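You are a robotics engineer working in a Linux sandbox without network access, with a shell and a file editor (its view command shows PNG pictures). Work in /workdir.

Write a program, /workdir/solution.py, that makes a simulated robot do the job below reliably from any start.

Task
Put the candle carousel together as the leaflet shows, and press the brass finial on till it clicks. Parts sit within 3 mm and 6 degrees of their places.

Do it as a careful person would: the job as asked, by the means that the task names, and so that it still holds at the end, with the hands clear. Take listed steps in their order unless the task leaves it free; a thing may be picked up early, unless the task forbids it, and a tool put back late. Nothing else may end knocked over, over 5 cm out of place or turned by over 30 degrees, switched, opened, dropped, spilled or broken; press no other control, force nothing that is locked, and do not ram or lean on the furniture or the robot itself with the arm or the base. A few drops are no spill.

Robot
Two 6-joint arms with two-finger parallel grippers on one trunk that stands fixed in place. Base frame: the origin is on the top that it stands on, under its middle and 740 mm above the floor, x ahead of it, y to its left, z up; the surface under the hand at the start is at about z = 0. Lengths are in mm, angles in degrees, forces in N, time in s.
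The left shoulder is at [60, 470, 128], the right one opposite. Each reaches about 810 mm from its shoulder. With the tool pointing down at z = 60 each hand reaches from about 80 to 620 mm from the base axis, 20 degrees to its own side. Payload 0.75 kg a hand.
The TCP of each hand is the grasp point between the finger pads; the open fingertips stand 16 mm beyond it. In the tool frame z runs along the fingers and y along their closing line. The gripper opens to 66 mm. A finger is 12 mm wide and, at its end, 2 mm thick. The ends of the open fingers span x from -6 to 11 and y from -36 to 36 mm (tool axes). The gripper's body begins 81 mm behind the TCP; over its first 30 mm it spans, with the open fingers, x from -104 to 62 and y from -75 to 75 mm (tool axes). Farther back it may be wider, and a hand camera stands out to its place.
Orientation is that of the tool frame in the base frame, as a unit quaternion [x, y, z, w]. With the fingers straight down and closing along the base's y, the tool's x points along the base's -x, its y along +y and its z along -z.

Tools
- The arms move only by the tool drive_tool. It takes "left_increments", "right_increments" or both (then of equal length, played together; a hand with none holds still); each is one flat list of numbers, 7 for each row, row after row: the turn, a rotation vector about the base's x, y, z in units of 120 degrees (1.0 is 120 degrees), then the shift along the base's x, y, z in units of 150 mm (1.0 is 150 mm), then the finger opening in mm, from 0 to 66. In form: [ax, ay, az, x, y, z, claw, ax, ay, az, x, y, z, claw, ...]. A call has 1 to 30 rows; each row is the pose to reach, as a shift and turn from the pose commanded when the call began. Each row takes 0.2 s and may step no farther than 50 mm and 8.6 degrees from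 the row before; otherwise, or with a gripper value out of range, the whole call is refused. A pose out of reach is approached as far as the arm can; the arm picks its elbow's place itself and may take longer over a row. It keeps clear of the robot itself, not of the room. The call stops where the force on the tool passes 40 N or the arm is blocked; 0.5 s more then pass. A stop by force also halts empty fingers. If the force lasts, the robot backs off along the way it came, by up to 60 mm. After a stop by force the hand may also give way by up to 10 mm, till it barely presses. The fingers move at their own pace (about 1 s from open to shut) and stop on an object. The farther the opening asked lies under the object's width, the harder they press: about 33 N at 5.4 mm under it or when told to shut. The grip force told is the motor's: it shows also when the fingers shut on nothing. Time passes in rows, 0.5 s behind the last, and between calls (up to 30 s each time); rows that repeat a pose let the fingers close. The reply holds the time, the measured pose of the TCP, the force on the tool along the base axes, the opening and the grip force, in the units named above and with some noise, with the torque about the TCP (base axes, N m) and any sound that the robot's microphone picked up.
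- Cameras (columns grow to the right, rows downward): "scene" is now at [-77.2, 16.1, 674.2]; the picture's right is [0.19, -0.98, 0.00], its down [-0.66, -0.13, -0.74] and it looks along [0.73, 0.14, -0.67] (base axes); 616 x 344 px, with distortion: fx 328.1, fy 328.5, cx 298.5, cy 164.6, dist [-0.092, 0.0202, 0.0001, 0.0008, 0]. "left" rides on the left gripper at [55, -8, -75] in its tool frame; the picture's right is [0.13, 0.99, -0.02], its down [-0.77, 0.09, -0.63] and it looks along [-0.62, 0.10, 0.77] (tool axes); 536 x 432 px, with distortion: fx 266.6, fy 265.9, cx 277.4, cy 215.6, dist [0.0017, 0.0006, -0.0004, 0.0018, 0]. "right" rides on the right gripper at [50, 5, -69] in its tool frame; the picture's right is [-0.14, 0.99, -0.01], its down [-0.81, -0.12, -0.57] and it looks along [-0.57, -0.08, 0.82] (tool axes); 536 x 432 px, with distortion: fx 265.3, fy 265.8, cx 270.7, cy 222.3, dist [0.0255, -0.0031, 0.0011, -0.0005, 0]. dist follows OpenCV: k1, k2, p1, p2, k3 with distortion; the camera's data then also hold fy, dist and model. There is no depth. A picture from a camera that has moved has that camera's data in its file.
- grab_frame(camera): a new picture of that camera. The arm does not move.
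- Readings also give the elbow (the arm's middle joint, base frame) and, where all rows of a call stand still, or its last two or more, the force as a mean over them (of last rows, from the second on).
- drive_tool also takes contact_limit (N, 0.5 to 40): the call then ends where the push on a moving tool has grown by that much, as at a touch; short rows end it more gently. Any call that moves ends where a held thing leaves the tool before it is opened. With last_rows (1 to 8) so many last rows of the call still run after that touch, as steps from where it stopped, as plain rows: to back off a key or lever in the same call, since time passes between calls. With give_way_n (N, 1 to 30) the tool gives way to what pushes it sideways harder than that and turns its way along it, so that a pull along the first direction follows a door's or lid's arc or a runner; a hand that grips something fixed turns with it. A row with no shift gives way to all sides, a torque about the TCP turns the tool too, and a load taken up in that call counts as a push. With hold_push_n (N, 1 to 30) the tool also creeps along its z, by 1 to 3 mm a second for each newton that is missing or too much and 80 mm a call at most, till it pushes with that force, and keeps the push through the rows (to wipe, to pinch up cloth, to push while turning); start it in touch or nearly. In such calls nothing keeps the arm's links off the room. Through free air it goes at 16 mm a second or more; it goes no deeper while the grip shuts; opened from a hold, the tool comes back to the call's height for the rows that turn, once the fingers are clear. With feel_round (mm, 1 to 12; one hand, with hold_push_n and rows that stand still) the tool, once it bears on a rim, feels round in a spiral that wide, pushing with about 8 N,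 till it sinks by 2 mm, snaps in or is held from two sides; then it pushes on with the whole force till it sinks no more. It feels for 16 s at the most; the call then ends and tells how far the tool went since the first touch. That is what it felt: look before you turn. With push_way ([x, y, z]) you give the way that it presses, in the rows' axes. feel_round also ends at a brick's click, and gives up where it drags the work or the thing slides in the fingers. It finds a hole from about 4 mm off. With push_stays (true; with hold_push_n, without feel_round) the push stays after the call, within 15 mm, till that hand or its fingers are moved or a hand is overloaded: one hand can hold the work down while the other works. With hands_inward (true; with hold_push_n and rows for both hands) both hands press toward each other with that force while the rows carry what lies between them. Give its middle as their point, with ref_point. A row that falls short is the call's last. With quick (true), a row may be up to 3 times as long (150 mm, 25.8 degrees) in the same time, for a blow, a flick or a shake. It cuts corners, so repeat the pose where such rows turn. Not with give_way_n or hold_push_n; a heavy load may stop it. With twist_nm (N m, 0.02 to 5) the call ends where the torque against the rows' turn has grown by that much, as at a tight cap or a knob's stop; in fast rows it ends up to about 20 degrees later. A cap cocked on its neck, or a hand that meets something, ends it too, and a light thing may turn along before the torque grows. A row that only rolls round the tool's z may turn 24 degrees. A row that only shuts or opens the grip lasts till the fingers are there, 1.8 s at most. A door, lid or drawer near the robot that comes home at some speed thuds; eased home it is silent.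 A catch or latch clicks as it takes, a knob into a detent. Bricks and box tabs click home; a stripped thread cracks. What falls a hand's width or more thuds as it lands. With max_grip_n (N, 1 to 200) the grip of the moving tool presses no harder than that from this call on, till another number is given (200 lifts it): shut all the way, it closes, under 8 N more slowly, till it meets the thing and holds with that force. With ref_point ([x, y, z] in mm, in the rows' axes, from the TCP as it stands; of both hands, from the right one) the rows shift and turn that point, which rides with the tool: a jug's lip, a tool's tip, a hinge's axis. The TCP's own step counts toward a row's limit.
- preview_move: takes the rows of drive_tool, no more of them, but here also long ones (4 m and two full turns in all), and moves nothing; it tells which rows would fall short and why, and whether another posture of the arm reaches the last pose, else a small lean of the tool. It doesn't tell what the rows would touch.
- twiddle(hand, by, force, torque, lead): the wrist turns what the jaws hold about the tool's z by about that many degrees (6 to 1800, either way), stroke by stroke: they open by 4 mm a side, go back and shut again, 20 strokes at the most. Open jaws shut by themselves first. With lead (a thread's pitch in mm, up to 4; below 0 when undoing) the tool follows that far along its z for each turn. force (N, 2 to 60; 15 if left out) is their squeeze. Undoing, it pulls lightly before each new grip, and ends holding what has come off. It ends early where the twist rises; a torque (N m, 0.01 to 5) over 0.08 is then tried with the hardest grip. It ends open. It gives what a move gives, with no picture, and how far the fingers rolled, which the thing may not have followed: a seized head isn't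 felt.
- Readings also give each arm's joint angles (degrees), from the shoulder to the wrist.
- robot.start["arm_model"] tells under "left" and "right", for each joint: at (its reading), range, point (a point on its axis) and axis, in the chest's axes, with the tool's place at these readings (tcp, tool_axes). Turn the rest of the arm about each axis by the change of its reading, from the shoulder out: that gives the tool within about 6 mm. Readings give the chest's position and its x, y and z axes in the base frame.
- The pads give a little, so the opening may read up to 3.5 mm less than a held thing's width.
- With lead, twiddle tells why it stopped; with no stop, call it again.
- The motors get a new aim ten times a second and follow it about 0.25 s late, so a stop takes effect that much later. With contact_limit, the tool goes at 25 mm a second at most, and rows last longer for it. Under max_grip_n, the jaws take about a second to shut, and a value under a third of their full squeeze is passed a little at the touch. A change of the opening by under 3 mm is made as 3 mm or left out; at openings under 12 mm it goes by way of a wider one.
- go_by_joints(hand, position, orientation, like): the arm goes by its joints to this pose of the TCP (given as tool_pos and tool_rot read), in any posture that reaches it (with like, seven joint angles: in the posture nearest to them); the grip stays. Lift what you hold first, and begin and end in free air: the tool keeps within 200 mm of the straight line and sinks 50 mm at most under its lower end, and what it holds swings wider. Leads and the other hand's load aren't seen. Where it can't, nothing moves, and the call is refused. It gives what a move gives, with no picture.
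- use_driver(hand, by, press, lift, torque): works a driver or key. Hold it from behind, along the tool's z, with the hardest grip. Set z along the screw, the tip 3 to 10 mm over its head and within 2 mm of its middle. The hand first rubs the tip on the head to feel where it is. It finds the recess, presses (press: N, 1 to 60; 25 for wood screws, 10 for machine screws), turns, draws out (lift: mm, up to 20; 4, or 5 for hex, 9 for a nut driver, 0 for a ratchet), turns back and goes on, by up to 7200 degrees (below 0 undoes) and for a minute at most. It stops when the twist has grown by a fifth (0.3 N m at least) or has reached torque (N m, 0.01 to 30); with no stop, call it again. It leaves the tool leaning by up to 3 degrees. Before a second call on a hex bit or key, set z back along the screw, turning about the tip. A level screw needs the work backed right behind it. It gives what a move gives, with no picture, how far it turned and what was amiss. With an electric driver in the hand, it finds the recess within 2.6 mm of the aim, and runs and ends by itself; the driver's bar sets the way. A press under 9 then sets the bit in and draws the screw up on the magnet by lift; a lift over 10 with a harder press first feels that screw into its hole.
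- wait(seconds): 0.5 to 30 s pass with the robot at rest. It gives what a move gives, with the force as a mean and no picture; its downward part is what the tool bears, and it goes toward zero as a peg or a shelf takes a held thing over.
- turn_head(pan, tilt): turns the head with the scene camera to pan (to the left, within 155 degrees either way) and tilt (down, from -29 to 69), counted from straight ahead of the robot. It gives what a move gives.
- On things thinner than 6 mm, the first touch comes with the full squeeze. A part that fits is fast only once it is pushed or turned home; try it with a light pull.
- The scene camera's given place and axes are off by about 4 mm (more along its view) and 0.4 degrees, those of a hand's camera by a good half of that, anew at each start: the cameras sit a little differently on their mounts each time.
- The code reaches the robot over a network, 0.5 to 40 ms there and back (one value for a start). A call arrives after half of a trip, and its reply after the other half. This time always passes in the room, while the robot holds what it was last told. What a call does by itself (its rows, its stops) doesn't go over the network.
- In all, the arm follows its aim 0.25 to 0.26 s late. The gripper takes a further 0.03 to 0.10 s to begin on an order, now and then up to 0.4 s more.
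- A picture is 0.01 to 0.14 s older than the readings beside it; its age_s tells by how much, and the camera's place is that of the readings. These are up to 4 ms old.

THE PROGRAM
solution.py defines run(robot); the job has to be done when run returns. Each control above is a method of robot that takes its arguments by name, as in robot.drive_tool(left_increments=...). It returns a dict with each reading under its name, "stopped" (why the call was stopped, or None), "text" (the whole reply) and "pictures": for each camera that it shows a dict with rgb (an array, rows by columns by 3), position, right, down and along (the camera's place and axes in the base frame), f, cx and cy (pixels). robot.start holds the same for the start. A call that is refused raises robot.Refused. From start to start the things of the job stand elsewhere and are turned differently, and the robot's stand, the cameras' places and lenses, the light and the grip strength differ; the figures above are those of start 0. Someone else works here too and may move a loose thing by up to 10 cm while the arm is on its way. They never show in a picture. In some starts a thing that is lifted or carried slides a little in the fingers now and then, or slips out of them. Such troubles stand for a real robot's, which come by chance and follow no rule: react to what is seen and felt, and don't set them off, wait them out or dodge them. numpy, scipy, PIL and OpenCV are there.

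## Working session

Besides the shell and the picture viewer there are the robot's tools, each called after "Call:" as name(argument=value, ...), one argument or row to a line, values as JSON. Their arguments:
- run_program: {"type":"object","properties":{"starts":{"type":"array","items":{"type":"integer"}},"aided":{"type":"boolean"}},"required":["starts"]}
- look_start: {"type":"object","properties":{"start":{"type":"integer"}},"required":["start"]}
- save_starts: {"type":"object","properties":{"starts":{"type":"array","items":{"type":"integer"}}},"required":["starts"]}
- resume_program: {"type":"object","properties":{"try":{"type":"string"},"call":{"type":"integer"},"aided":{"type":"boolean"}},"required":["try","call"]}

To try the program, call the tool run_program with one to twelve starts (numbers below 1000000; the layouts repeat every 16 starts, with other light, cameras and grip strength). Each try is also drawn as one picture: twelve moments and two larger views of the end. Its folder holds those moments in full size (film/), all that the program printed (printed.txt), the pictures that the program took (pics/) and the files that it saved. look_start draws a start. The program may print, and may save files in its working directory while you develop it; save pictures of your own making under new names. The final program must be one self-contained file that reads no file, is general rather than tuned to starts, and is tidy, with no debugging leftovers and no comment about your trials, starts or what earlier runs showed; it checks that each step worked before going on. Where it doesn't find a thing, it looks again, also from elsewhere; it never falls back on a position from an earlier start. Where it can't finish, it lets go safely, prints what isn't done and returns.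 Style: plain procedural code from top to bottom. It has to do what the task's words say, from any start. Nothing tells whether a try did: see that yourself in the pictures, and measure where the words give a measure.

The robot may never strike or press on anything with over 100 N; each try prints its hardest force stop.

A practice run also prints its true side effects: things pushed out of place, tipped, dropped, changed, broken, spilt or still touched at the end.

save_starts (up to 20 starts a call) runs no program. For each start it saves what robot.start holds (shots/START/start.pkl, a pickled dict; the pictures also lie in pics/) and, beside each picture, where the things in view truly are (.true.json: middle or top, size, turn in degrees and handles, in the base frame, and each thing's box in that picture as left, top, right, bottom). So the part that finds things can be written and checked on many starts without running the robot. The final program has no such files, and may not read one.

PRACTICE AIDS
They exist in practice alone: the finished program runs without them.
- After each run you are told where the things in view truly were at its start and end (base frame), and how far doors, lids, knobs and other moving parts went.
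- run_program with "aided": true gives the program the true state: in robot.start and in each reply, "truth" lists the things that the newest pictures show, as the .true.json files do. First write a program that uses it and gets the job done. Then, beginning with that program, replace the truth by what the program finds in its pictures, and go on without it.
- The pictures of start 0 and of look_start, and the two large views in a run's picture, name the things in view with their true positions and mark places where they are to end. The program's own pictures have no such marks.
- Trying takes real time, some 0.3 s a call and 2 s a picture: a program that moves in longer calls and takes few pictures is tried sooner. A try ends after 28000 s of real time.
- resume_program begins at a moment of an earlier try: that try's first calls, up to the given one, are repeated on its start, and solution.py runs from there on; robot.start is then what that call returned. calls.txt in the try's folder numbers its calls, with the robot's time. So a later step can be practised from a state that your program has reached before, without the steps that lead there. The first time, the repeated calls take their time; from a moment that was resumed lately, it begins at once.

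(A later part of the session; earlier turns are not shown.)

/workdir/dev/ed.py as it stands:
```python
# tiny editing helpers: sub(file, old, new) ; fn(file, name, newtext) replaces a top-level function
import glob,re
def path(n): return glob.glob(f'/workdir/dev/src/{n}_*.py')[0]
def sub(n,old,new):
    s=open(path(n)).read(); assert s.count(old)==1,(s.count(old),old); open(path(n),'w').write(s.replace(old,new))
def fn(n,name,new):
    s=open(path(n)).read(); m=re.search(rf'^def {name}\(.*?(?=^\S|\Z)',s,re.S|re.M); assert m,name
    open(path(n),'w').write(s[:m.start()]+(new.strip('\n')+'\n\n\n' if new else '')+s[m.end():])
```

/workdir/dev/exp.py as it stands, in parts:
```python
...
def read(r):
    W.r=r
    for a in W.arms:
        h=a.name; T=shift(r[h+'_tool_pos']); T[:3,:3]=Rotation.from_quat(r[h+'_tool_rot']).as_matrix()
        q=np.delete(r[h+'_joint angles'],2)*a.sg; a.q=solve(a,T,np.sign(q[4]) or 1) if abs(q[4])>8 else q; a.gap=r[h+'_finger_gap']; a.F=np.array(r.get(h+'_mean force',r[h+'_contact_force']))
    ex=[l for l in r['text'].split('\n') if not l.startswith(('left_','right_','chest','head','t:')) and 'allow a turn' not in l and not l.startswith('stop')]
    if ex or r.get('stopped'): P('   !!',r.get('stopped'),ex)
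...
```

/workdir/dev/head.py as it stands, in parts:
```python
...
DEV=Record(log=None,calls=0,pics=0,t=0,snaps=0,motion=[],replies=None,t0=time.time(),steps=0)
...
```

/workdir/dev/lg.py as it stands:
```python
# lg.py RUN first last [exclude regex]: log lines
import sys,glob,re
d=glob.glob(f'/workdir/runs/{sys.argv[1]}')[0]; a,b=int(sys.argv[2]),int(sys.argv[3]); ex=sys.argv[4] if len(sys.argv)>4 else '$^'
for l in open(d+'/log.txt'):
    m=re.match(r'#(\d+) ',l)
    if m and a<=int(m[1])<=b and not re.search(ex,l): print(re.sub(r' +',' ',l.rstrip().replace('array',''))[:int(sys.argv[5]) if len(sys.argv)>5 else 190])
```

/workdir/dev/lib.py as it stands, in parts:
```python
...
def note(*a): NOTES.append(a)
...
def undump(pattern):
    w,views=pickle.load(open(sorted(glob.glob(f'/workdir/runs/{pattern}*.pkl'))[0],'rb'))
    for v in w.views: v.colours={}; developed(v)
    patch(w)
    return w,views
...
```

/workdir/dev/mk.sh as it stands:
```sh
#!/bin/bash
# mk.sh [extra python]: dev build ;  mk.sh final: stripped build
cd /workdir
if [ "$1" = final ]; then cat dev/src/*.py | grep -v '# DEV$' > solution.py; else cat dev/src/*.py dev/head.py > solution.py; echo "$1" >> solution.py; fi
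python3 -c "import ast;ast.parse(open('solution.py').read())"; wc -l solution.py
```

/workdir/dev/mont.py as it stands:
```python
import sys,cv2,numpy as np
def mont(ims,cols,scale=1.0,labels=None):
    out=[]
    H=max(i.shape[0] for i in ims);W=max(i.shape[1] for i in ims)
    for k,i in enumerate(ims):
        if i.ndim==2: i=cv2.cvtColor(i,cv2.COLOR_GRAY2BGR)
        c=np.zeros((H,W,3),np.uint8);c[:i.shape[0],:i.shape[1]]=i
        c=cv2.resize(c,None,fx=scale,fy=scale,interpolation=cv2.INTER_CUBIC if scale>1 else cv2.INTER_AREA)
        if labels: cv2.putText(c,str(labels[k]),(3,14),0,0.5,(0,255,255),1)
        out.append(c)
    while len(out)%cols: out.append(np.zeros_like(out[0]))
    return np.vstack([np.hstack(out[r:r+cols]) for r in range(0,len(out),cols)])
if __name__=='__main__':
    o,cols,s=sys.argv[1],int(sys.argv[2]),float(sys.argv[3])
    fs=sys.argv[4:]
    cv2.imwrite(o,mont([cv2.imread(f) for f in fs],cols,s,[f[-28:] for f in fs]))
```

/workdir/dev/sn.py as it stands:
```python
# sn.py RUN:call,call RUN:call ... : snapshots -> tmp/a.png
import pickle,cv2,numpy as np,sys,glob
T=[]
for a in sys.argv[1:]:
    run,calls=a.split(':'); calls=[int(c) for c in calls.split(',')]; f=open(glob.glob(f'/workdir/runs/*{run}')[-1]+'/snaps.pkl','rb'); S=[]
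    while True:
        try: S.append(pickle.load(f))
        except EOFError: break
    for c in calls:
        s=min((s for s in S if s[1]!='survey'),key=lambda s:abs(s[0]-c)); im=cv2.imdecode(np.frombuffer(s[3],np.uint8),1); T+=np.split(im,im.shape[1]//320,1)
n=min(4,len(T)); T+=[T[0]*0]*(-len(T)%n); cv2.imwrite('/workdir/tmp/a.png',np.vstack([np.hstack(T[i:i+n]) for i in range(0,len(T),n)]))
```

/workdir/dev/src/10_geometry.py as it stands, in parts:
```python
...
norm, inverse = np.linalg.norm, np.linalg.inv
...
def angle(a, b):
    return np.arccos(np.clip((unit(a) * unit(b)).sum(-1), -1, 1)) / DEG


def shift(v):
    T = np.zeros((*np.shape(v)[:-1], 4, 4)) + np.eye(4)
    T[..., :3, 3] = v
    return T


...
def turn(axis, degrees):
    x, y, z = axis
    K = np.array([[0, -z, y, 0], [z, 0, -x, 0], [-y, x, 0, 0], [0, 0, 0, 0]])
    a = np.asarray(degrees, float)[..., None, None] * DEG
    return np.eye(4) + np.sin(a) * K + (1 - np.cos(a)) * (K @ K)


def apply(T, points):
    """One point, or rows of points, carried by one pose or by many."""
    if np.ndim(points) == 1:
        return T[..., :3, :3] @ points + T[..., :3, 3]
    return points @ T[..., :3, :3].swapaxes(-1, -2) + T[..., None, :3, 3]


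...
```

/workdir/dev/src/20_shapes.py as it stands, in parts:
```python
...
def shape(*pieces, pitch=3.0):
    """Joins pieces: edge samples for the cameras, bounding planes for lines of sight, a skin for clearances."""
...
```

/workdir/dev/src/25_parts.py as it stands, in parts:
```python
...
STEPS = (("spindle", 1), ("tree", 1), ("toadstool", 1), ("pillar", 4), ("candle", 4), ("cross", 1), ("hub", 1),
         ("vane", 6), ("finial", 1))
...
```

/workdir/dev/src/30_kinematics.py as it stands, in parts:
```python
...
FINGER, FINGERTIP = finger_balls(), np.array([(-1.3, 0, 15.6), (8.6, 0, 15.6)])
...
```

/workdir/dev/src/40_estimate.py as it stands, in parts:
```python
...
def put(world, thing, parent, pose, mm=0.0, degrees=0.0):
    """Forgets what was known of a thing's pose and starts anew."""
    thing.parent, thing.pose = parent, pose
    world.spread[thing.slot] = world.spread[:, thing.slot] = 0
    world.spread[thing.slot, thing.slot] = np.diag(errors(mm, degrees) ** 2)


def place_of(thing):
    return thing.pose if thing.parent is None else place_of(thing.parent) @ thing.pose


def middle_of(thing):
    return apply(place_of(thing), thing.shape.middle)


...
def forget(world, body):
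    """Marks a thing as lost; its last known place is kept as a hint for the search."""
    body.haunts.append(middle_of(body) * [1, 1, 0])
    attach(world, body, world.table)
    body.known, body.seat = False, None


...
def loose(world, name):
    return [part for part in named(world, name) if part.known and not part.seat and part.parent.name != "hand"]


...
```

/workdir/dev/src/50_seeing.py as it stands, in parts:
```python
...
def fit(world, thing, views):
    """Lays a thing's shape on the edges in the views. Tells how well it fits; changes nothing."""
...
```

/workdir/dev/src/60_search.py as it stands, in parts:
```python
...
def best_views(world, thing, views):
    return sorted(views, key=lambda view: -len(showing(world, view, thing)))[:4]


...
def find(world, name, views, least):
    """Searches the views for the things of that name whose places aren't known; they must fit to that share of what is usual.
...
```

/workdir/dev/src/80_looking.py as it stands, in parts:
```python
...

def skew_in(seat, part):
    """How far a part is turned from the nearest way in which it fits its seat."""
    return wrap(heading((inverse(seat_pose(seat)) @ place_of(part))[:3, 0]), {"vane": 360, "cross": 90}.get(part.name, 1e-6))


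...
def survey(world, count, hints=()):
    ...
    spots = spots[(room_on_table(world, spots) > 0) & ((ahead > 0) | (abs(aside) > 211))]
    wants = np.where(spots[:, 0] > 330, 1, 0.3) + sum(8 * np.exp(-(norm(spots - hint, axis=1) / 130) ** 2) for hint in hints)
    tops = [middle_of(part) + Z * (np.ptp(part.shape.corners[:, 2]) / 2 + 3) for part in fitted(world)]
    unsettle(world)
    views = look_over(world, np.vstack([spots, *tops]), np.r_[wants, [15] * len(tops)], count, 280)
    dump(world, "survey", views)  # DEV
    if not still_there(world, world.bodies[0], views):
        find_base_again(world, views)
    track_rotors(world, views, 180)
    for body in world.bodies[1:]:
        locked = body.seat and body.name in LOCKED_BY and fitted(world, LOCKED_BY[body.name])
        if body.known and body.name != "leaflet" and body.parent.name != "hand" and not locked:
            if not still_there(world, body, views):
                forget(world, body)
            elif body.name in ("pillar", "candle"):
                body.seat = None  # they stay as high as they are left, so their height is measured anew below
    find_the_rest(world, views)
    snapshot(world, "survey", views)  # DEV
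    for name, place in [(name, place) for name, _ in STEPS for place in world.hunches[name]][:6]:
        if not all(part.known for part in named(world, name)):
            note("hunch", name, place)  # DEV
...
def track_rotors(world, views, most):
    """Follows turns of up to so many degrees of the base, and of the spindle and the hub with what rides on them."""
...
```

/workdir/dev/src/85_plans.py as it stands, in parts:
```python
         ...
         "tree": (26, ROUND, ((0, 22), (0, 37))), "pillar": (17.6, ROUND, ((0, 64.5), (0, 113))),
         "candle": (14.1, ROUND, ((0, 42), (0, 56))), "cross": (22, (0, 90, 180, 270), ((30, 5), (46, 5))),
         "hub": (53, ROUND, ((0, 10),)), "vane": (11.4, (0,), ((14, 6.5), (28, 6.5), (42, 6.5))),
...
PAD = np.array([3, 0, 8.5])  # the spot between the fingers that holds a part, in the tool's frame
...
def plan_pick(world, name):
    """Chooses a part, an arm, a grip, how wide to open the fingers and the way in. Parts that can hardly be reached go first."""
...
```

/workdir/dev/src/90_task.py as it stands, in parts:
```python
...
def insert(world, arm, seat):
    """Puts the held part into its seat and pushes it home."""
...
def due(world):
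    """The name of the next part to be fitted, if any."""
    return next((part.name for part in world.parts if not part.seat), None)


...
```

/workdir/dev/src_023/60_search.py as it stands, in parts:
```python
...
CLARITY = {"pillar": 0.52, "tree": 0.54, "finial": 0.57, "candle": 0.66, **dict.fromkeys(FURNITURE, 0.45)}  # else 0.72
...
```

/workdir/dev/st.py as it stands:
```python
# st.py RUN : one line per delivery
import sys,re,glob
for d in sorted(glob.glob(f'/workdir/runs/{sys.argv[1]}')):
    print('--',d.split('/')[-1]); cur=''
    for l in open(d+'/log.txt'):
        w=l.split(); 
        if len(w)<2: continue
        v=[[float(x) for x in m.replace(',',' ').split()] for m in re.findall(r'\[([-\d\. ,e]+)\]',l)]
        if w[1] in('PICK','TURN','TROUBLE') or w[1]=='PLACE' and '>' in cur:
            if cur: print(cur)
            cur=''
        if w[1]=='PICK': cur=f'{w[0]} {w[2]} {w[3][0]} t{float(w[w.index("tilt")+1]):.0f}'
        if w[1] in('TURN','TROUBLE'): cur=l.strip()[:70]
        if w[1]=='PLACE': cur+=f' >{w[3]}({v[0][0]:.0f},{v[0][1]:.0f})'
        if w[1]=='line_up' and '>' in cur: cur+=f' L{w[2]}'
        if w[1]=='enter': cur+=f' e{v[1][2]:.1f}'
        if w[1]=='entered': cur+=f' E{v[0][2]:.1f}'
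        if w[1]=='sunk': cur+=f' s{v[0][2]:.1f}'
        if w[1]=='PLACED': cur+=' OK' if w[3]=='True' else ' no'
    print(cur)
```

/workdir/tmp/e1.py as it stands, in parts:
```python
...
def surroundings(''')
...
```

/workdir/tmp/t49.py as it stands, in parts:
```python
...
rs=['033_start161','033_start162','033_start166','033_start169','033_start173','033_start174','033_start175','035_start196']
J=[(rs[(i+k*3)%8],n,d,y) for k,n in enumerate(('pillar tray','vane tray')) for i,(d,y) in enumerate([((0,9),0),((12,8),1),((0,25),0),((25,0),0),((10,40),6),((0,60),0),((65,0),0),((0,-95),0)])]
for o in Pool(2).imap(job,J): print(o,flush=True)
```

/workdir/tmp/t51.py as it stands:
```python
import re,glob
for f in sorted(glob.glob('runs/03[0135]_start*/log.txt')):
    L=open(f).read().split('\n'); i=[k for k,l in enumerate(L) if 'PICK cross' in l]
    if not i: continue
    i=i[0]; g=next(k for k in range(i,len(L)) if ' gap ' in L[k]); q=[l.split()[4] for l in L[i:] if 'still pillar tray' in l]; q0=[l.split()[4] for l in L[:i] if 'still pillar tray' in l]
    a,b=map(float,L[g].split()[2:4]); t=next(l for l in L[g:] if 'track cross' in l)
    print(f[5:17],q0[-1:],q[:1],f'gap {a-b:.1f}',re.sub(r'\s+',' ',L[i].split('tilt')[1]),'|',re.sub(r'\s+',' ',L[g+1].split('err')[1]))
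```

```bash
cd /workdir && sed -n 36,128p dev/src/25_parts.py; grep -n "FINGERTIP\|^GRIPPER\|def hand_balls" -A3 dev/src/30_kinematics.py | head -50; for r in 031_start171 035_start196 033_start174; do grep -A14 "PICK cross" runs/$r/log.txt | grep -E "track cross|glide" | cut -c1-100; done
```

```text
def cross_shape():
    end = [(75.7, -11), (79, -7.7), (79, 7.7), (75.7, 11)]
    return shape(*(prism(end + [(-x, -y) for x, y in end], 0, 7.7, RED, turn(Z, a)) for a in (0, 90)),
                 *(hole(radius, at + Z * z, facing) for z, facing in ((0, -Z), (7.7, Z))
                   for radius, at in zip((6.2, 5.8, 5.8, 5.8, 5.8), (0 * Z, *spokes(4) * 66.55))))


def hub_shape():
    faces = (shift(Z * 15.7), turn(X, 180))
    return shape(lathe([(26.5, 0), (26.5, 15.7)], RED), hole(3.7, Z * 15.7), hole(3.7, 0 * Z, -Z),
                 *(square_hole(3.37, face @ turn(Z, a) @ shift(X * 17.7)) for face in faces for a in range(0, 360, 60)))


def vane_shape():
    side = [(52.5, 7.7), (73.9, 23.1), (82, 24.2), (94, 23), (99.7, 15.5)]
    return shape(box((-4.3, 53.9), (-5.72, 5.72), (0, 11.55), WOOD), box((-2.84, 2.84), (-2.84, 2.84), (-14.1, 0), WOOD),
                 prism([(x, -y) for x, y in side] + side[::-1], -1.16, 1.16, WOOD, shift(Z * 5.6) @ turn(X, 29.2)))


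def finial_shape():
    return shape(lathe([(9.3, 0), (9.3, 8.3), (5.9, 15.2), (9.3, 19.4), (10.7, 25.6), (9.35, 31.2), (5.3, 35.2),
                        (1, 37.2)], BRASS), hole(4, 0 * Z, -Z))


def tray_shape(xs, ys, *fittings):
    rims = [box(span, ys, (8.3, 12), WOOD) for span in ((xs[0], xs[0] + 4), (xs[1] - 4, xs[1]))]
    rims += [box(xs, span, (8.3, 12), WOOD) for span in ((ys[0], ys[0] + 4), (ys[1] - 4, ys[1]))]
    return shape(box(xs, ys, (0, 8), WOOD), *rims, *fittings, pitch=4)


def pillar_tray_shape():
    return tray_shape((-34, 269), (-39.3, 219.5), *(box((x - 12, x + 12), (-26, 206), (8.3, 21), WOOD) for x in (0, 65)),
                      *(box((130, 250), (y - 3.8, y + 3.8), (8.3, 18), WOOD) for y in (122, 182)))


def vane_tray_shape():
    return tray_shape((-129.5, 171.5), (-91.7, 165),
                      *(box((x + a, x + b), (-83.5, 83.5), (8.3, 25.8), WOOD)
                        for x in (0, 145) for a, b in ((-10, 10), (-51.7, -44.2))),
                      *(box((x - 12, x + 12), (123, 147), (8.3, 18), WOOD) for x in (-95, -30)))


def leaflet_shape():
    return shape(box((-189, 0), (-211, 211), (0, 2), WHITE), box((-3, 0), (-211, 211), (2, 300), WHITE, turn(Y, -30)),
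                 *(prism([(-182, 2), (-4, 2), (-126, 211)], -1, 1, WHITE, shift(Y * y) @ turn(X, 90))
                   for y in (-125, 125)), pitch=10)


def fingers_shape():
    """The outline of the wide open fingers, as the hand's own camera sees it."""
    pieces, facing = [], unit([0.6, 0, -0.8])
    for side in (1, -1):
        a, b, c, d, e = corners = np.array([(-21.49, 38.58, -40), (-1.26, 32.87, 15.61), (8.61, 32.87, 15.61),
                                            (8.61, 35.1, 15.61), (14.66, 48.78, -15)]) * [1, side, 1]
        edges = [line(*ends, facing, facing, outward, CREASE, GREY)
                 for ends, outward in (((a, b), -Y * side), ((b, c), -Y * side), ((d, e), X))]
        pieces.append((np.vstack(edges), [((corners + corners.mean(0)) / 2, GREY)]))
    return shape(*pieces)


SHAPES = {"base": base_shape, "pillar tray": pillar_tray_shape, "vane tray": vane_tray_shape, "leaflet": leaflet_shape,
          "spindle": spindle_shape, "toadstool": toadstool_shape, "tree": tree_shape, "pillar": pillar_shape,
          "candle": candle_shape, "cross": cross_shape, "hub": hub_shape, "vane": vane_shape, "finial": finial_shape,
          "fingers": fingers_shape}
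FIXED_SIZE = ("leaflet", "fingers")
FURNITURE = ("base", "pillar tray", "vane tray", "leaflet")
STEPS = (("spindle", 1), ("tree", 1), ("toadstool", 1), ("pillar", 4), ("candle", 4), ("cross", 1), ("hub", 1),
         ("vane", 6), ("finial", 1))

# The ways in which things can rest; parts are laid down in the first.
RESTS = {name: turn(Y, tilts) for name, tilts in (
    ("spindle", (0, 107)), ("toadstool", (81, 0, 152)), ("tree", (100, 0)), ("pillar", (90, 0)), ("candle", (90, 0)),
    ("hub", (0, 90)), ("finial", (87, 0)), *((name, (0,)) for name in ("cross", *FURNITURE)))}
RESTS["vane"] = turn(Y, (10, 0, -15, 0, 0, -6)) @ turn(X, (-29, 0, -20, 165, 134, -72))

# Where each part belongs: what carries it, its poses there, and how far it slides in.
CUPS = spokes(4) * 86.1 + Z * 26.2
FIGURE_HOLES = ("spindle", shift([(30.5, 0, 2.2), (-30.5, 0, 2.2)]), 9.4)
HOMES = {"spindle": ("base", shift([Z * 26.2]), 17.9), "toadstool": FIGURE_HOLES, "tree": FIGURE_HOLES,
         "pillar": ("base", shift(spokes(4, 0.5) * 66.55 + Z * 12), 12),
         "candle": ("base", shift(CUPS), 13),
         "cross": ("base", shift([Z * 129]) @ turn(Z, 45), 49.2), "hub": ("spindle", shift([Z * 124]), 28),
         "vane": ("hub", turn(Z, range(0, 360, 60)) @ shift([17.7, 0, 15.7]), 14.1),
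         "finial": ("spindle", shift([Z * 140]), 12)}
LOCKED_BY = {"spindle": "cross", "pillar": "cross", "cross": "hub", "hub": "finial"}
FIGURE_BLOCKS = ("vane tray", shift([(-95, 135, 8.6), (-30, 135, 8.6)]), 9.4)
RACKS = {"toadstool": FIGURE_BLOCKS, "tree": FIGURE_BLOCKS,
         "pillar": ("pillar tray", shift([(0, 60 * k, 9) for k in range(4)]), 12),
         "candle": ("pillar tray", shift([(65, 60 * k, 8) for k in range(4)]), 13),
         "vane": ("vane tray", shift([(x, 62 * k, 26) for x in (0, 145) for k in (-1, 0, 1)]) @ turn(Z, 180), 14.1)}


82:FINGER, FINGERTIP = finger_balls(), np.array([(-1.3, 0, 15.6), (8.6, 0, 15.6)])
83:GRIPPER = np.vstack([balls(13, (-9, 12), (-66, 66), (-89, -89)), balls(12.5, (30, 51), (0, 0), (-84, -84)),
84-                     balls(20, (-45, -2), (0, 0), (-117, -117)), balls(25, (-94, -72), (-4, 4), (-122, -116)),
85-                     balls(36, (0, 0), (0, 0), (-170, -150))])
86-LINKS = ((1, np.array([(*(UPPER_ARM * share + Y * y), 27) for share in np.linspace(0.3, 1, 8) for y in (-31, 0, 31)])),
--
98:def hand_balls(gap):
99-    """The same with the cleft between the fingers' roots filled, as things jam there."""
100-    return np.vstack([visible_hand(gap), balls(12, (-11, 16), (-gap / 2, gap / 2), (-64, -50))])
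101-
#664 track cross True 0.89 297 [ 0.22  0.05 -0.55  0.24 -0.11 -0.23]
#665 glide right [ -0.   0. -34.] err [ 1.18 -0.99  0.15] F [0.5, 1.9, 2.2]
#666 track cross True 0.83 230 [-0.26 -0.3   0.28 -0.05  0.08  0.03]
#667 glide right [-1.  1. -7.] err [-0.6   0.72  0.35] F [1.9, 1.3, 2.9]
#670 glide right [ 0.  0. 22.] err [-1.96 -1.28 -8.45] F [0.0, 0.6, -7.4]
#671 glide right [ 0. -0. 28.] err [-0.28 -0.21 -1.62] F [0.2, 0.4, -4.1]
#672 track cross True 0.76 171 [-0.    0.05 -0.03  0.   -0.02  0.01]
#603 track cross True 0.88 305 [ 0.35 -0.12 -0.55 -0.05 -0.15 -0.09]
#604 glide right [ 19.   7. -36.] err [ 0.57 -0.84 -0.93] F [-10.3, -3.3, 0.6]
#605 track cross True 0.89 172 [-0.02  0.11 -0.13 -0.13 -0.05 -0.11]
#606 glide right [ 2.  2. -5.] err [ 1.04 -0.41 -1.17] F [-10.8, -4.1, -0.1]
#614 glide right [ 0.  0. 22.] err [-2.1  -0.36 -8.47] F [-1.1, 0.0, -7.1]
#615 glide right [ 0.  0. 28.] err [-0.57 -0.22 -1.7 ] F [-0.9, -0.6, -4.1]
#616 track cross True 0.82 141 [ 0.01  0.01  0.04  0.03  0.   -0.  ]
#650 track cross True 0.87 261 [-0.93  0.12 -0.53  0.13  0.18 -0.  ]
#651 glide right [  0.   1. -35.] err [ 1.24 -0.26  0.18] F [2.9, 2.3, 2.7]
#652 track cross True 0.83 233 [ 0.41 -0.01  0.26  0.05 -0.01 -0.14]
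#653 glide right [-1.  1. -7.] err [ 0.57 -0.72  0.44] F [11.1, 8.9, -1.2]
#656 glide right [ 0.  0. 22.] err [-0.09 -0.19 -0.3 ] F [-1.0, -1.7, -4.5]
#657 glide right [ 0.  0. 14.] err [0.13 0.   0.6 ] F [-1.4, -0.5, -3.4]
#658 track cross True 0.73 170 [-0.    0.01 -0.    0.14 -0.   -0.01]
```

```bash
cd /workdir && python3 dev/lg.py 024_start131 691 703 'zzz' 130 | head -24; python3 dev/sn.py 024_start131:683,690,697,702,703 2>&1 | tail -3; for f in runs/0[23]*/world_0[5-8]*_survey.pkl; do echo -n "${f:5:23} "; done
```

```text
#691 glide left [-0. 0. 21.] err [-0.37 0.46 -0.9 ] F [-0.5, 0.6, -4.3]
#692 swing left [-31. 3. 35. -4. 85. 53.] err [-0.09 0.23 -0.49 0.06 0.29 0.22]
#693 swing left [ -31. 13. 115. -4. 85. -127.] err [-0.02 1.73 0.1 0.04 -0.26 -0.01]
#694 glide left [ 8. -2. -14.] err [ 0.66 -0.54 0.39] F [-4.2, 2.3, 1.7]
#695 glide left [ -6. 1. -10.] err [ 0.79 -0.32 1.99] F [2.7, -0.8, 10.0]
#697 glide left [ 25. -10. 41.] err [-0.37 0.92 0.83] F [-1.2, 0.0, -3.0]
#698 twin vane -0.30
#698 track vane True 0.96 52 [ 0.43 -0.22 0.61 -1.44 1.82 1.84]
#698 PLACED vane False
#698 === step 29 t 910.40 real 1567 cpu 235 size 102.49 seated 13 unknown []
#698 PICK vane left [631. 138. 20.] 0.92 [-35. 45. 63. 16. 46. -32.] tilt 30.00 [28.7 -0. 6.66] 37.68 13.02 32.00
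#700 swing left [-31. 11. 104. -4. 89. -95.] err [ 0.08 -0.06 0.18 -0.01 -0.11 0.02]
#701 swing left [-31. 10. 96. 9. 87. -71.] err [-0.14 -0.07 0.11 -0.15 -0.09 -0.24]
#702 swing left [-35. 42. 58. 14. 52. -30.] err [ 0.03 -0.16 0.4 -0.14 -0.18 0.11]
#703 twin vane -0.04
#703 track vane False 0.12 57 [-0. -0. 0. 0. 0. -0.]
#703 TROUBLE the vane is not where it was
#703 === step 30 t 916.30 real 1573 cpu 236 size 102.49 seated 13 unknown ['vane']
022_start112/world_0605 022_start112/world_0773 022_start112/world_0787 022_start113/world_0597 022_start113/world_0700 022_start113/world_0838 022_start113/world_0852 022_start114/world_0696 022_start116/world_0700 022_start116/world_0857 022_start117/world_0500 022_start117/world_0511 022_start117/world_0523 022_start118/world_0600 022_start119/world_0819 022_start119/world_0834 023_start120/world_0675 023_start122/world_0631 023_start122/world_0753 023_start122/world_0832 023_start122/world_0848 023_start124/world_0832 023_start125/world_0781 023_start126/world_0654 023_start126/world_0763 023_start126/world_0775 023_start126/world_0801 024_start128/world_0664 024_start128/world_0727 024_start129/world_0619 024_start129/world_0690 024_start130/world_0635 024_start131/world_0574 024_start131/world_0730 024_start131/world_0745 024_start132/world_0540 024_start132/world_0639 024_start133/world_0577 024_start134/world_0564 024_start134/world_0715 024_start135/world_0607 024_start135/world_0706 025_start136/world_0792 025_start137/world_0673 025_start137/world_0756 025_start137/world_0775 025_start137/world_0811 025_start138/world_0649 025_start140/world_0504 025_start141/world_0663 025_start141/world_0697 025_start143/world_0825 026_start144/world_0700 026_start144/world_0715 026_start152/world_0815 026_start156/world_0749 026_start156/world_0764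 029_start128/world_0560 029_start131/world_0770 029_start131/world_0787 029_start131/world_0815 029_start132/world_0727 029_start132/world_0738 029_start132/world_0749 029_start132/world_0760 029_start132/world_0842 029_start132/world_0853 029_start135/world_0502 031_start164/world_0625 033_start166/world_0609 033_start174/world_0793 033_start174/world_0825 035_start215/world_0506 035_start215/world_0569 035_start215/world_0633 035_start215/world_0697 035_start215/world_0757 
```

View /workdir/tmp/a.png

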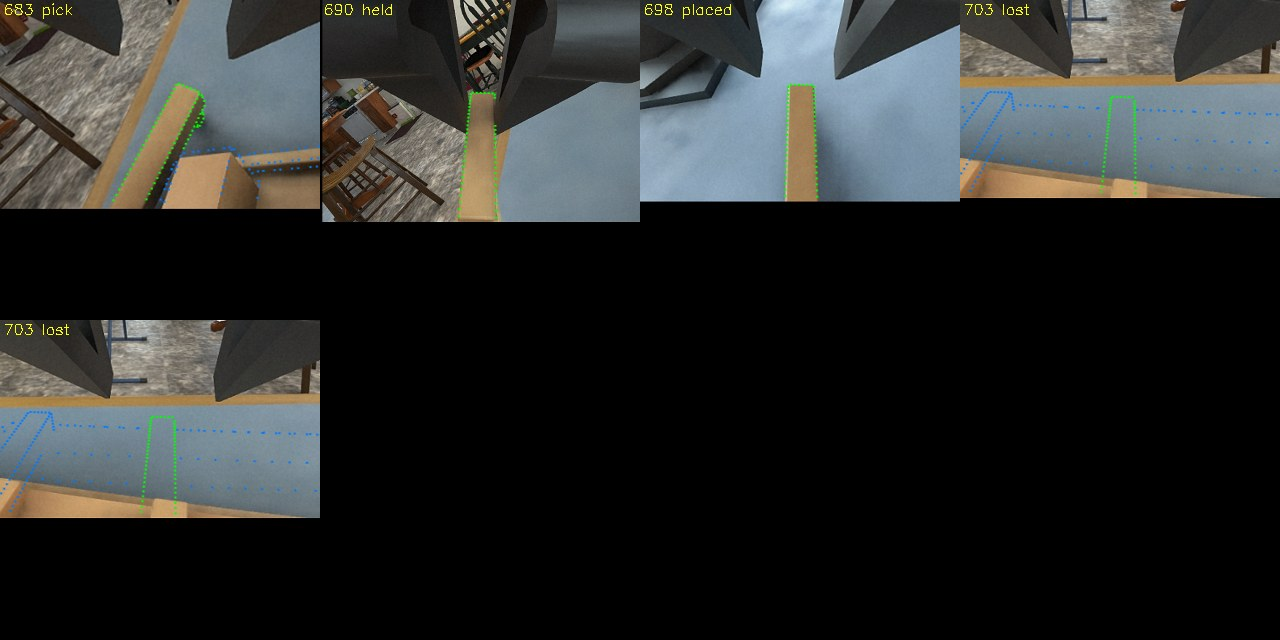

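```bash
cd /workdir && python3 - <<'E'
import sys; sys.path.insert(0,'dev')
from ed import *
sub(80,'''def skew_in(seat, part):''','''def follow_tray(world, tray, views):
    """A tray that was slid along one of its sides still fits half its edges, so a better place for it is searched for."""
    before, quality = tray.pose, fit(world, tray, best_views(world, tray, views)).quality
    riders = [part for name, _ in STEPS for part in loose(world, name)
              if norm(middle_of(part) - middle_of(tray)) < tray.shape.radius]
    tray.known = False
    if not find(world, tray.name, views, max(0.8, quality / CLARITY[tray.name] + 0.1)):
        put(world, tray, world.table, before, (2, 2, 0), (0, 0, 0.5))
        tray.known = True
    elif abs(apply(tray.pose - before, tray.shape.corners)).max() > 6:
        note("tray moved", tray.name, (tray.pose - before)[:2, 3])  # DEV
        for part in riders:
            forget(world, part)


def skew_in(seat, part):''')
sub(80,'''    track_rotors(world, views, 180)
    for body in world.bodies[1:]:''','''    track_rotors(world, views, 180)
    for tray in world.bodies[1:3]:
        if tray.known:
            follow_tray(world, tray, views)
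    for body in world.bodies[1:]:''')
sub(85,"((30, 5), (46, 5))","((30, 7.7), (42.5, 7.7))")
s=open('tmp/t49.py').read()
s=s.replace("[((0,9),0),","[((0,0),0),((0,9),0),").replace("(i+k*3)%8","(i-1+k*3)%8")
open('tmp/t49.py','w').write(s)
E
timeout 570 python3 tmp/t49.py
```

```text
035_start196 pillar tray (0, 0) 0 still 0.54
033_start161 pillar tray (0, 9) 0 still 0.56
033_start162 pillar tray (12, 8) 1 still 0.56
033_start166 pillar tray (0, 25) 0 still 0.53
033_start169 pillar tray (25, 0) 0 still 0.53
033_start173 pillar tray (10, 40) 6 still 0.47
033_start174 pillar tray (0, 60) 0 still 0.46
033_start175 pillar tray (65, 0) 0 still 0.47
035_start196 pillar tray (0, -95) 0 still 0.45
033_start166 vane tray (0, 0) 0 still 0.56
033_start169 vane tray (0, 9) 0 still 0.55
033_start173 vane tray (12, 8) 1 still 0.58
033_start174 vane tray (0, 25) 0 still 0.54
033_start175 vane tray (25, 0) 0 still 0.43
035_start196 vane tray (10, 40) 6 still 0.57
033_start161 vane tray (0, 60) 0 still 0.44
033_start162 vane tray (65, 0) 0 still 0.51
033_start166 vane tray (0, -95) 0 still 0.48
```

```bash
cd /workdir && cat > tmp/t52.py <<'E'
import sys; sys.path.insert(0,'dev')
from lib import *
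from multiprocessing import Pool
def job(f):
    w,views=undump(f[5:-4])
    if due(w)!='cross' or not loose(w,'cross'): return ''
    o=f[5:28]; c=loose(w,'cross')[0]
    def show():
        try:
            p=plan_pick(w,'cross'); return f' | {p.arm.name} {bool(p.seat)} c{p.cost:.1f} tilt {angle(p.grip[:3,2],-Z):.0f} {apply(p.grip,PAD).round()} tip {apply(p.grip,FINGERTIP)[:,2].round(1)}'
        except Trouble as t: c.known=True; return f' | {t}'
    o+=show()
    rng=np.random.default_rng(int(f[14:17]))
    for k in range(50):
        P=shift([rng.uniform(330,560),rng.choice([-1,1])*rng.uniform(300,560),0])@turn(Z,rng.uniform(0,90))
        if surroundings(w,[c]).fine.query(apply(place_of(w.table)@P,c.shape.corners))[0].min()>20: put(w,c,w.table,P); o+=show(); break
    return o+'\n'
for o in Pool(2).imap(job,sorted(glob.glob('runs/02[45]*/world_0[5-8]*_survey.pkl'))): print(o,end='',flush=True)
E
python3 tmp/t52.py
```

```text
024_start128/world_0664 | right True c2.0 tilt 24 [39. -0.  7.] tip [ 2.4 -1.6] | left True c5.3 tilt 18 [28. -0. 11.] tip [5.2 2.1]
024_start128/world_0727 | right True c2.0 tilt 24 [39.  0.  7.] tip [ 2.4 -1.6] | left True c5.4 tilt 24 [28. -0. 11.] tip [5.9 1.9]
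024_start129/world_0690 | right True c1.6 tilt 30 [ -0. -45.   8.] tip [ 4.1 -0.9] | right True c4.7 tilt 30 [31. -0. 12.] tip [7.6 2.6]
024_start130/world_0635 | right True c1.7 tilt 18 [41.  0.  7.] tip [ 2.  -1.1] | left True c5.6 tilt 36 [ -0. -29.  11.] tip [7.7 1.9]
024_start131/world_0574 | right True c1.6 tilt 12 [ 0. 44.  8.] tip [ 1.8 -0.2] | left True c5.1 tilt 30 [31.  0. 11.] tip [7.4 2.4]
024_start132/world_0639 | right True c1.7 tilt 6 [-0. 42.  8.] tip [1.1 0. ] | left False c4.6 tilt 0 [-34.   0.  10.] tip [2.9 2.9]
024_start133/world_0577 | right True c1.6 tilt 6 [ 0. 43.  8.] tip [1.2 0.1] | left True c5.2 tilt 36 [30. -0. 11.] tip [8.1 2.2]
024_start134/world_0715 | right True c1.8 tilt 24 [ -0. -42.   8.] tip [ 2.9 -1.1] | right True c5.2 tilt 30 [30. -0. 11.] tip [7.2 2.2]
024_start135/world_0706 | right True c1.8 tilt 24 [41.  0.  8.] tip [ 2.8 -1.3] | right True c5.2 tilt 24 [29.  0. 11.] tip [6.3 2.2]
025_start137/world_0811 | right True c8.0 tilt 30 [-0. 42. 11.] tip [7.1 2.1] | right True c7.7 tilt 42 [ -0. -29.  11.] tip [8.7 2. ]
025_start141/world_0663 | right True c1.8 tilt 18 [ 0. 40.  7.] tip [ 1.9 -1.2] | right True c5.3 tilt 18 [ -0. -28.  11.] tip [5.4 2.3]
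```

```bash
cd /workdir && bash dev/mk.sh "" && cp -r dev/src dev/src_036
```

```text
2392 solution.py
```

Call:
run_program(
  starts=[215,231,212,189,190,191,192,204],
)

```text
start 215: the simulator could not run this start; take another

start 231: the simulator could not run this start; take another

start 212: the simulator could not run this start; take another

start 189: the simulator could not run this start; take another

start 190: the simulator could not run this start; take another

start 191: the simulator could not run this start; take another

start 192: the simulator could not run this start; take another

start 204: the simulator could not run this start; take another
```

```bash
cd /workdir; ls runs | tail -10; free -g; uptime; ps aux --sort=-%mem | head -5 | cut -c1-150
```

```text
035_start199
035_start215
036_start189
036_start190
036_start191
036_start192
036_start204
036_start212
036_start215
036_start231
               total        used        free      shared  buff/cache   available
Mem:               3           0           3           0           0           3
Swap:              0           0           0
 20:20:49 up  2:45,  0 users,  load average: 0.31, 1.79, 2.79
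USER       PID %CPU %MEM    VSZ   RSS TTY      STAT START   TIME COMMAND
root         1  0.5  0.3  65012 13236 ?        S<Ll 17:35   0:57 /process_api --firecracker-init --addr 0.0.0.0:2024 --max-ws-buffer-size 32768 --bloc
agent     5697  0.0  0.1   5772  4752 ?        Ss   17:45   0:00 bash /dev/fd/3
agent     8514  0.0  0.1   7112  4224 ?        R    20:20   0:00 ps aux --sort=-%mem
```

```bash
cd /workdir && ls -la runs/036_start215 runs/036_start189 | head -30; python3 dev/st.py '036_start*' 2>&1 | tail -5
```

```text
runs/036_start189:
total 86412
drwxr-xr-x   4 agent agent     4096 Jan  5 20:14 .
drwxr-xr-x 163 agent agent     4096 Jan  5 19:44 ..
drwxr-xr-x   2 agent agent    36864 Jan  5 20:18 .link
-rw-r--r--   1 agent agent    76739 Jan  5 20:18 log.txt
-rw-r--r--   1 agent agent   124462 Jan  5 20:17 motion.pkl
drwxr-xr-x   2 agent agent    20480 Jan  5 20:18 pics
-rw-r--r--   1 agent agent       50 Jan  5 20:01 printed.txt
-rw-r--r--   1 agent agent  1374115 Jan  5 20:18 replies.pkl
-rw-r--r--   1 agent agent  5014299 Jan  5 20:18 snaps.pkl
-rw-r--r--   1 agent agent   123656 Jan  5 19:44 solution.py
-rw-r--r--   1 agent agent 20036779 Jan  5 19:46 world_0053_survey.pkl
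-rw-r--r--   1 agent agent 20580742 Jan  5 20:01 world_0332_trouble.pkl
-rw-r--r--   1 agent agent 20521836 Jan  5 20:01 world_0344_survey.pkl
-rw-r--r--   1 agent agent 20523129 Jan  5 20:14 world_0666_survey.pkl

runs/036_start215:
total 46304
drwxr-xr-x   4 agent agent     4096 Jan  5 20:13 .
drwxr-xr-x 163 agent agent     4096 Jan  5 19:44 ..
drwxr-xr-x   2 agent agent    40960 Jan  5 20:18 .link
-rw-r--r--   1 agent agent    74179 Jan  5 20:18 log.txt
-rw-r--r--   1 agent agent   144227 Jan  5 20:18 motion.pkl
drwxr-xr-x   2 agent agent    20480 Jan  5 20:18 pics
-rw-r--r--   1 agent agent        0 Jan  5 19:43 printed.txt
-rw-r--r--   1 agent agent  1470264 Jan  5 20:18 replies.pkl
-rw-r--r--   1 agent agent  4938603 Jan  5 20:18 snaps.pkl
-rw-r--r--   1 agent agent   123656 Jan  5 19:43 solution.py
-rw-r--r--   1 agent agent 20036779 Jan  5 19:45 world_0053_survey.pkl
#581 candle r t36 >base(463,3) L12 e-0.8 e-3.2 E-3.3 s3.4 s2.6 s1.0 OK
#649 cross r t30 >base(395,51) L13 e-7.5 E-7.3 L0 e-7.6 E-7.5 L0 e-7.0 E-7.1 s0.2 OK
#707 hub l t12 >spindle(395,51) L8 e-4.2 E-4.5 s0.5 OK
#749 vane l t24 >hub(400,35) L4 e-3.3 E-3.0 s1.8 s0.6 OK
#788 vane l t6 >hub(389,67) L11 e-3.5 E-3.8 s0.2
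```

```bash
cd /workdir; sed -i "s#sorted(glob.glob('runs/03\[0135\]_start\*/log.txt'))#sorted(glob.glob('runs/'+__import__('sys').argv[1]+'/log.txt'))#" tmp/t51.py; python3 tmp/t51.py '036*'; for r in runs/036*; do echo "$r $(stat -c %y $r/log.txt | cut -c12-19) $(grep '=== step' $r/log.txt | sed -n '1p;$p' | cut -d' ' -f1,13- | tr '\n' ' ') $(grep -E 'TROUBLE|tray moved|hunch' $r/log.txt | cut -c1-50 | tr '\n' '|')"; done; python3 dev/st.py '036_start*' | grep -E "cross"
```

```text
036_start189 ['0.60'] [] gap -1.0  24.00 [40.25 0. 7.29] 46.83 12.08 32.00 |  [-0.12 0.4 -0.27] F [-1.5, 0.9, -3.8]
036_start190 ['0.63'] [] gap -1.2  30.00 [41.63 0. 7.54] 47.55 12.41 32.00 |  [-0.37 0.04 -0.83] F [-0.5, -0.7, -4.5]
036_start191 ['0.66'] [] gap -1.2  18.00 [ -0. -39.36 7.13] 46.38 12.40 32.00 |  [-1.45 -0.22 -0.98] F [0.6, -0.5, -4.0]
036_start192 ['0.66'] ['0.66'] gap -1.3  18.00 [ 0. 39.45 7.15] 46.42 12.28 32.00 |  [ 0.49 0.25 -0.3 ] F [-1.3, -1.0, -4.1]
036_start204 ['0.68'] [] gap -1.0  18.00 [-41.31 0. 7.48] 47.38 12.39 32.00 |  [-0.82 0.32 -0.34] F [-0.3, 0.2, -4.1]
036_start212 ['0.66'] [] gap -1.1  6.00 [ 0. -42.37 7.68] 47.93 12.44 32.00 |  [-0.71 0.05 -1.92] F [-1.1, -0.2, -3.9]
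036_start215 ['0.73'] [] gap -1.3  30.00 [-41.41 0. 7.5 ] 47.44 12.61 32.00 |  [-0.78 -0.63 -1.07] F [0.1, 0.1, -5.1]
036_start231 ['0.66'] [] gap -1.0  30.00 [ -0. -41.42 7.5 ] 47.44 12.97 32.00 |  [ 0.22 -0.24 -0.87] F [-0.2, 0.1, -4.7]
runs/036_start189 20:18:41 #53 seated 0 unknown [] #775 seated 13 unknown []  #332 TROUBLE the pillar is not where it was|#344 hunch pillar [ 427.79 -336.95   19.01]|
runs/036_start190 20:18:40 #57 seated 0 unknown [] #803 seated 13 unknown ['vane']  #60 TROUBLE the spindle is not where it was|#72 hunch pillar [ 468.98 -393.91   13.15]|#803 TROUBLE the vane is not where it was put|
runs/036_start191 20:18:41 #55 seated 0 unknown [] #770 seated 14 unknown []  
runs/036_start192 20:18:40 #56 seated 0 unknown [] #770 seated 13 unknown []  #746 TROUBLE the vane is not where it was put|
runs/036_start204 20:18:40 #54 seated 0 unknown [] #841 seated 13 unknown []  
runs/036_start212 20:18:41 #53 seated 0 unknown [] #799 seated 15 unknown []  
runs/036_start215 20:18:38 #53 seated 0 unknown [] #833 seated 14 unknown []  
runs/036_start231 20:18:30 #55 seated 0 unknown [] #799 seated 14 unknown []  
#666 cross r t24 >base(447,0) L2 e-1.9 e-5.3 E-5.2 L13 e-4.0 E-4.1 L2 e-3.3 E-3.4 s0.3 OK
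#655 cross r t30 >base(424,2) L13 e-6.1 E-6.1 L1 e-6.0 E-6.2 L12 e-5.6 E-5.6 s0.2 OK
#608 cross r t18 >base(416,2) L5 e-4.9 E-5.1 L9 e-5.9 E-5.9 L2 e-5.9 E-6.0 s0.2 OK
#606 cross r t18 >base(415,-1) L6 e-5.0 E-5.0 L9 e-2.2 e-3.4 E-3.5 L10 e-2.7 e-4.7 E-4.7 s-0.1 OK
#723 cross r t18 >base(433,5) L8 e-4.8 E-4.6 L12 e-5.8 E-5.8 L4 e-1.0 e-2.7 L1 e-3.3 E-3.2 s0.2 OK
#590 cross r t6 >base(414,-93) L7 e-2.0 e-3.9 E-3.3 L1 e-3.2 E-3.1 L4 e-2.5 e-3.6 E-3.1 s0.3 OK
#679 cross r t30 >base(393,48) L13 e-5.8 E-5.8 L5 e-3.9 E-4.0 L10 e-4.0 E-4.1 s0.5 OK
#649 cross r t30 >base(395,51) L13 e-7.5 E-7.3 L0 e-7.6 E-7.5 L0 e-7.0 E-7.1 s0.2 OK
```

```bash
cd /workdir && for s in 190 192 204 189; do python3 dev/st.py "036_start$s" | grep -E "vane"; done; python3 dev/lg.py 036_start189 326 360 'track (base|spindle|.* tray|tree|toad)|spin|swing|settle' 110 | head -30; grep -E "find spindle|still.*tray" runs/036_start190/log.txt; python3 dev/sn.py 036_start189:331,332 036_start190:60,803 036_start192:746 | tail -1
```

```text
#783 vane l t57 >table(621,60)
#803 TROUBLE the vane is not where it was put
#725 vane l t70 >table(534,518)
#746 TROUBLE the vane is not where it was put
#759 vane l t12 >hub(401,6)
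#841 vane l t12
#765 vane l t56 >hub(446,17) L9 e-3.7 E-3.6 s2.4
#326 glide right [-26. -12. 86.] err [-0.2 0.23 0.12] F [1.0, -0.8, -3.5]
#328 still base 0.85 448
#328 track pillar True 0.69 329 [-0.13 0.17 -0.13 0.51 0.64 -0.52]
#328 track pillar True 0.69 329 [-0.14 0.27 -0. -0.16 -0.17 -0.65]
#328 PLACED pillar True
#328 === step 12 t 492.00 real 1011 cpu 188 size 94.69 seated 5 unknown []
#328 PICK pillar right [ 462. -207. 4.] 0.58 [ 35. 8. 107. -5. 35. 9.] tilt 30.00 [ -0. -0. 107.] 42.67 13.22 
#332 track pillar False 0.15 171 [-0. 0. -0. -0. 0. 0.]
#332 TROUBLE the pillar is not where it was
#332 === step 13 t 501.20 real 1026 cpu 193 size 94.69 seated 5 unknown ['pillar']
#344 still base 0.68 1091
#344 still pillar tray 0.63 1099
#344 still vane tray 0.54 1074
#344 still tree 0.52 229
#344 still toadstool 0.74 132
#344 still pillar 0.55 262
#344 still pillar 0.62 292
#344 still pillar 0.68 365
#344 still candle 0.76 108
#344 still candle 0.72 75
#344 still candle 0.73 40
#344 still candle 0.38 129
#344 still cross 0.80 960
#344 still hub 0.49 82
#344 still vane 0.62 108
#344 still vane 0.64 233
#344 still vane 0.63 127
#344 still vane 0.65 185
#344 still vane 0.78 429
#344 still vane 0.67 346
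#57 find spindle [ 603. -323.   28.] 1.00 0.81 734 1.16
#72 still pillar tray 0.57 1075
#72 still vane tray 0.60 1071
#72 find spindle [ 544. -320.   24.] 1.00 0.70 543 1.00
#655 still pillar tray 0.63 1006
#655 still vane tray 0.70 1125
```

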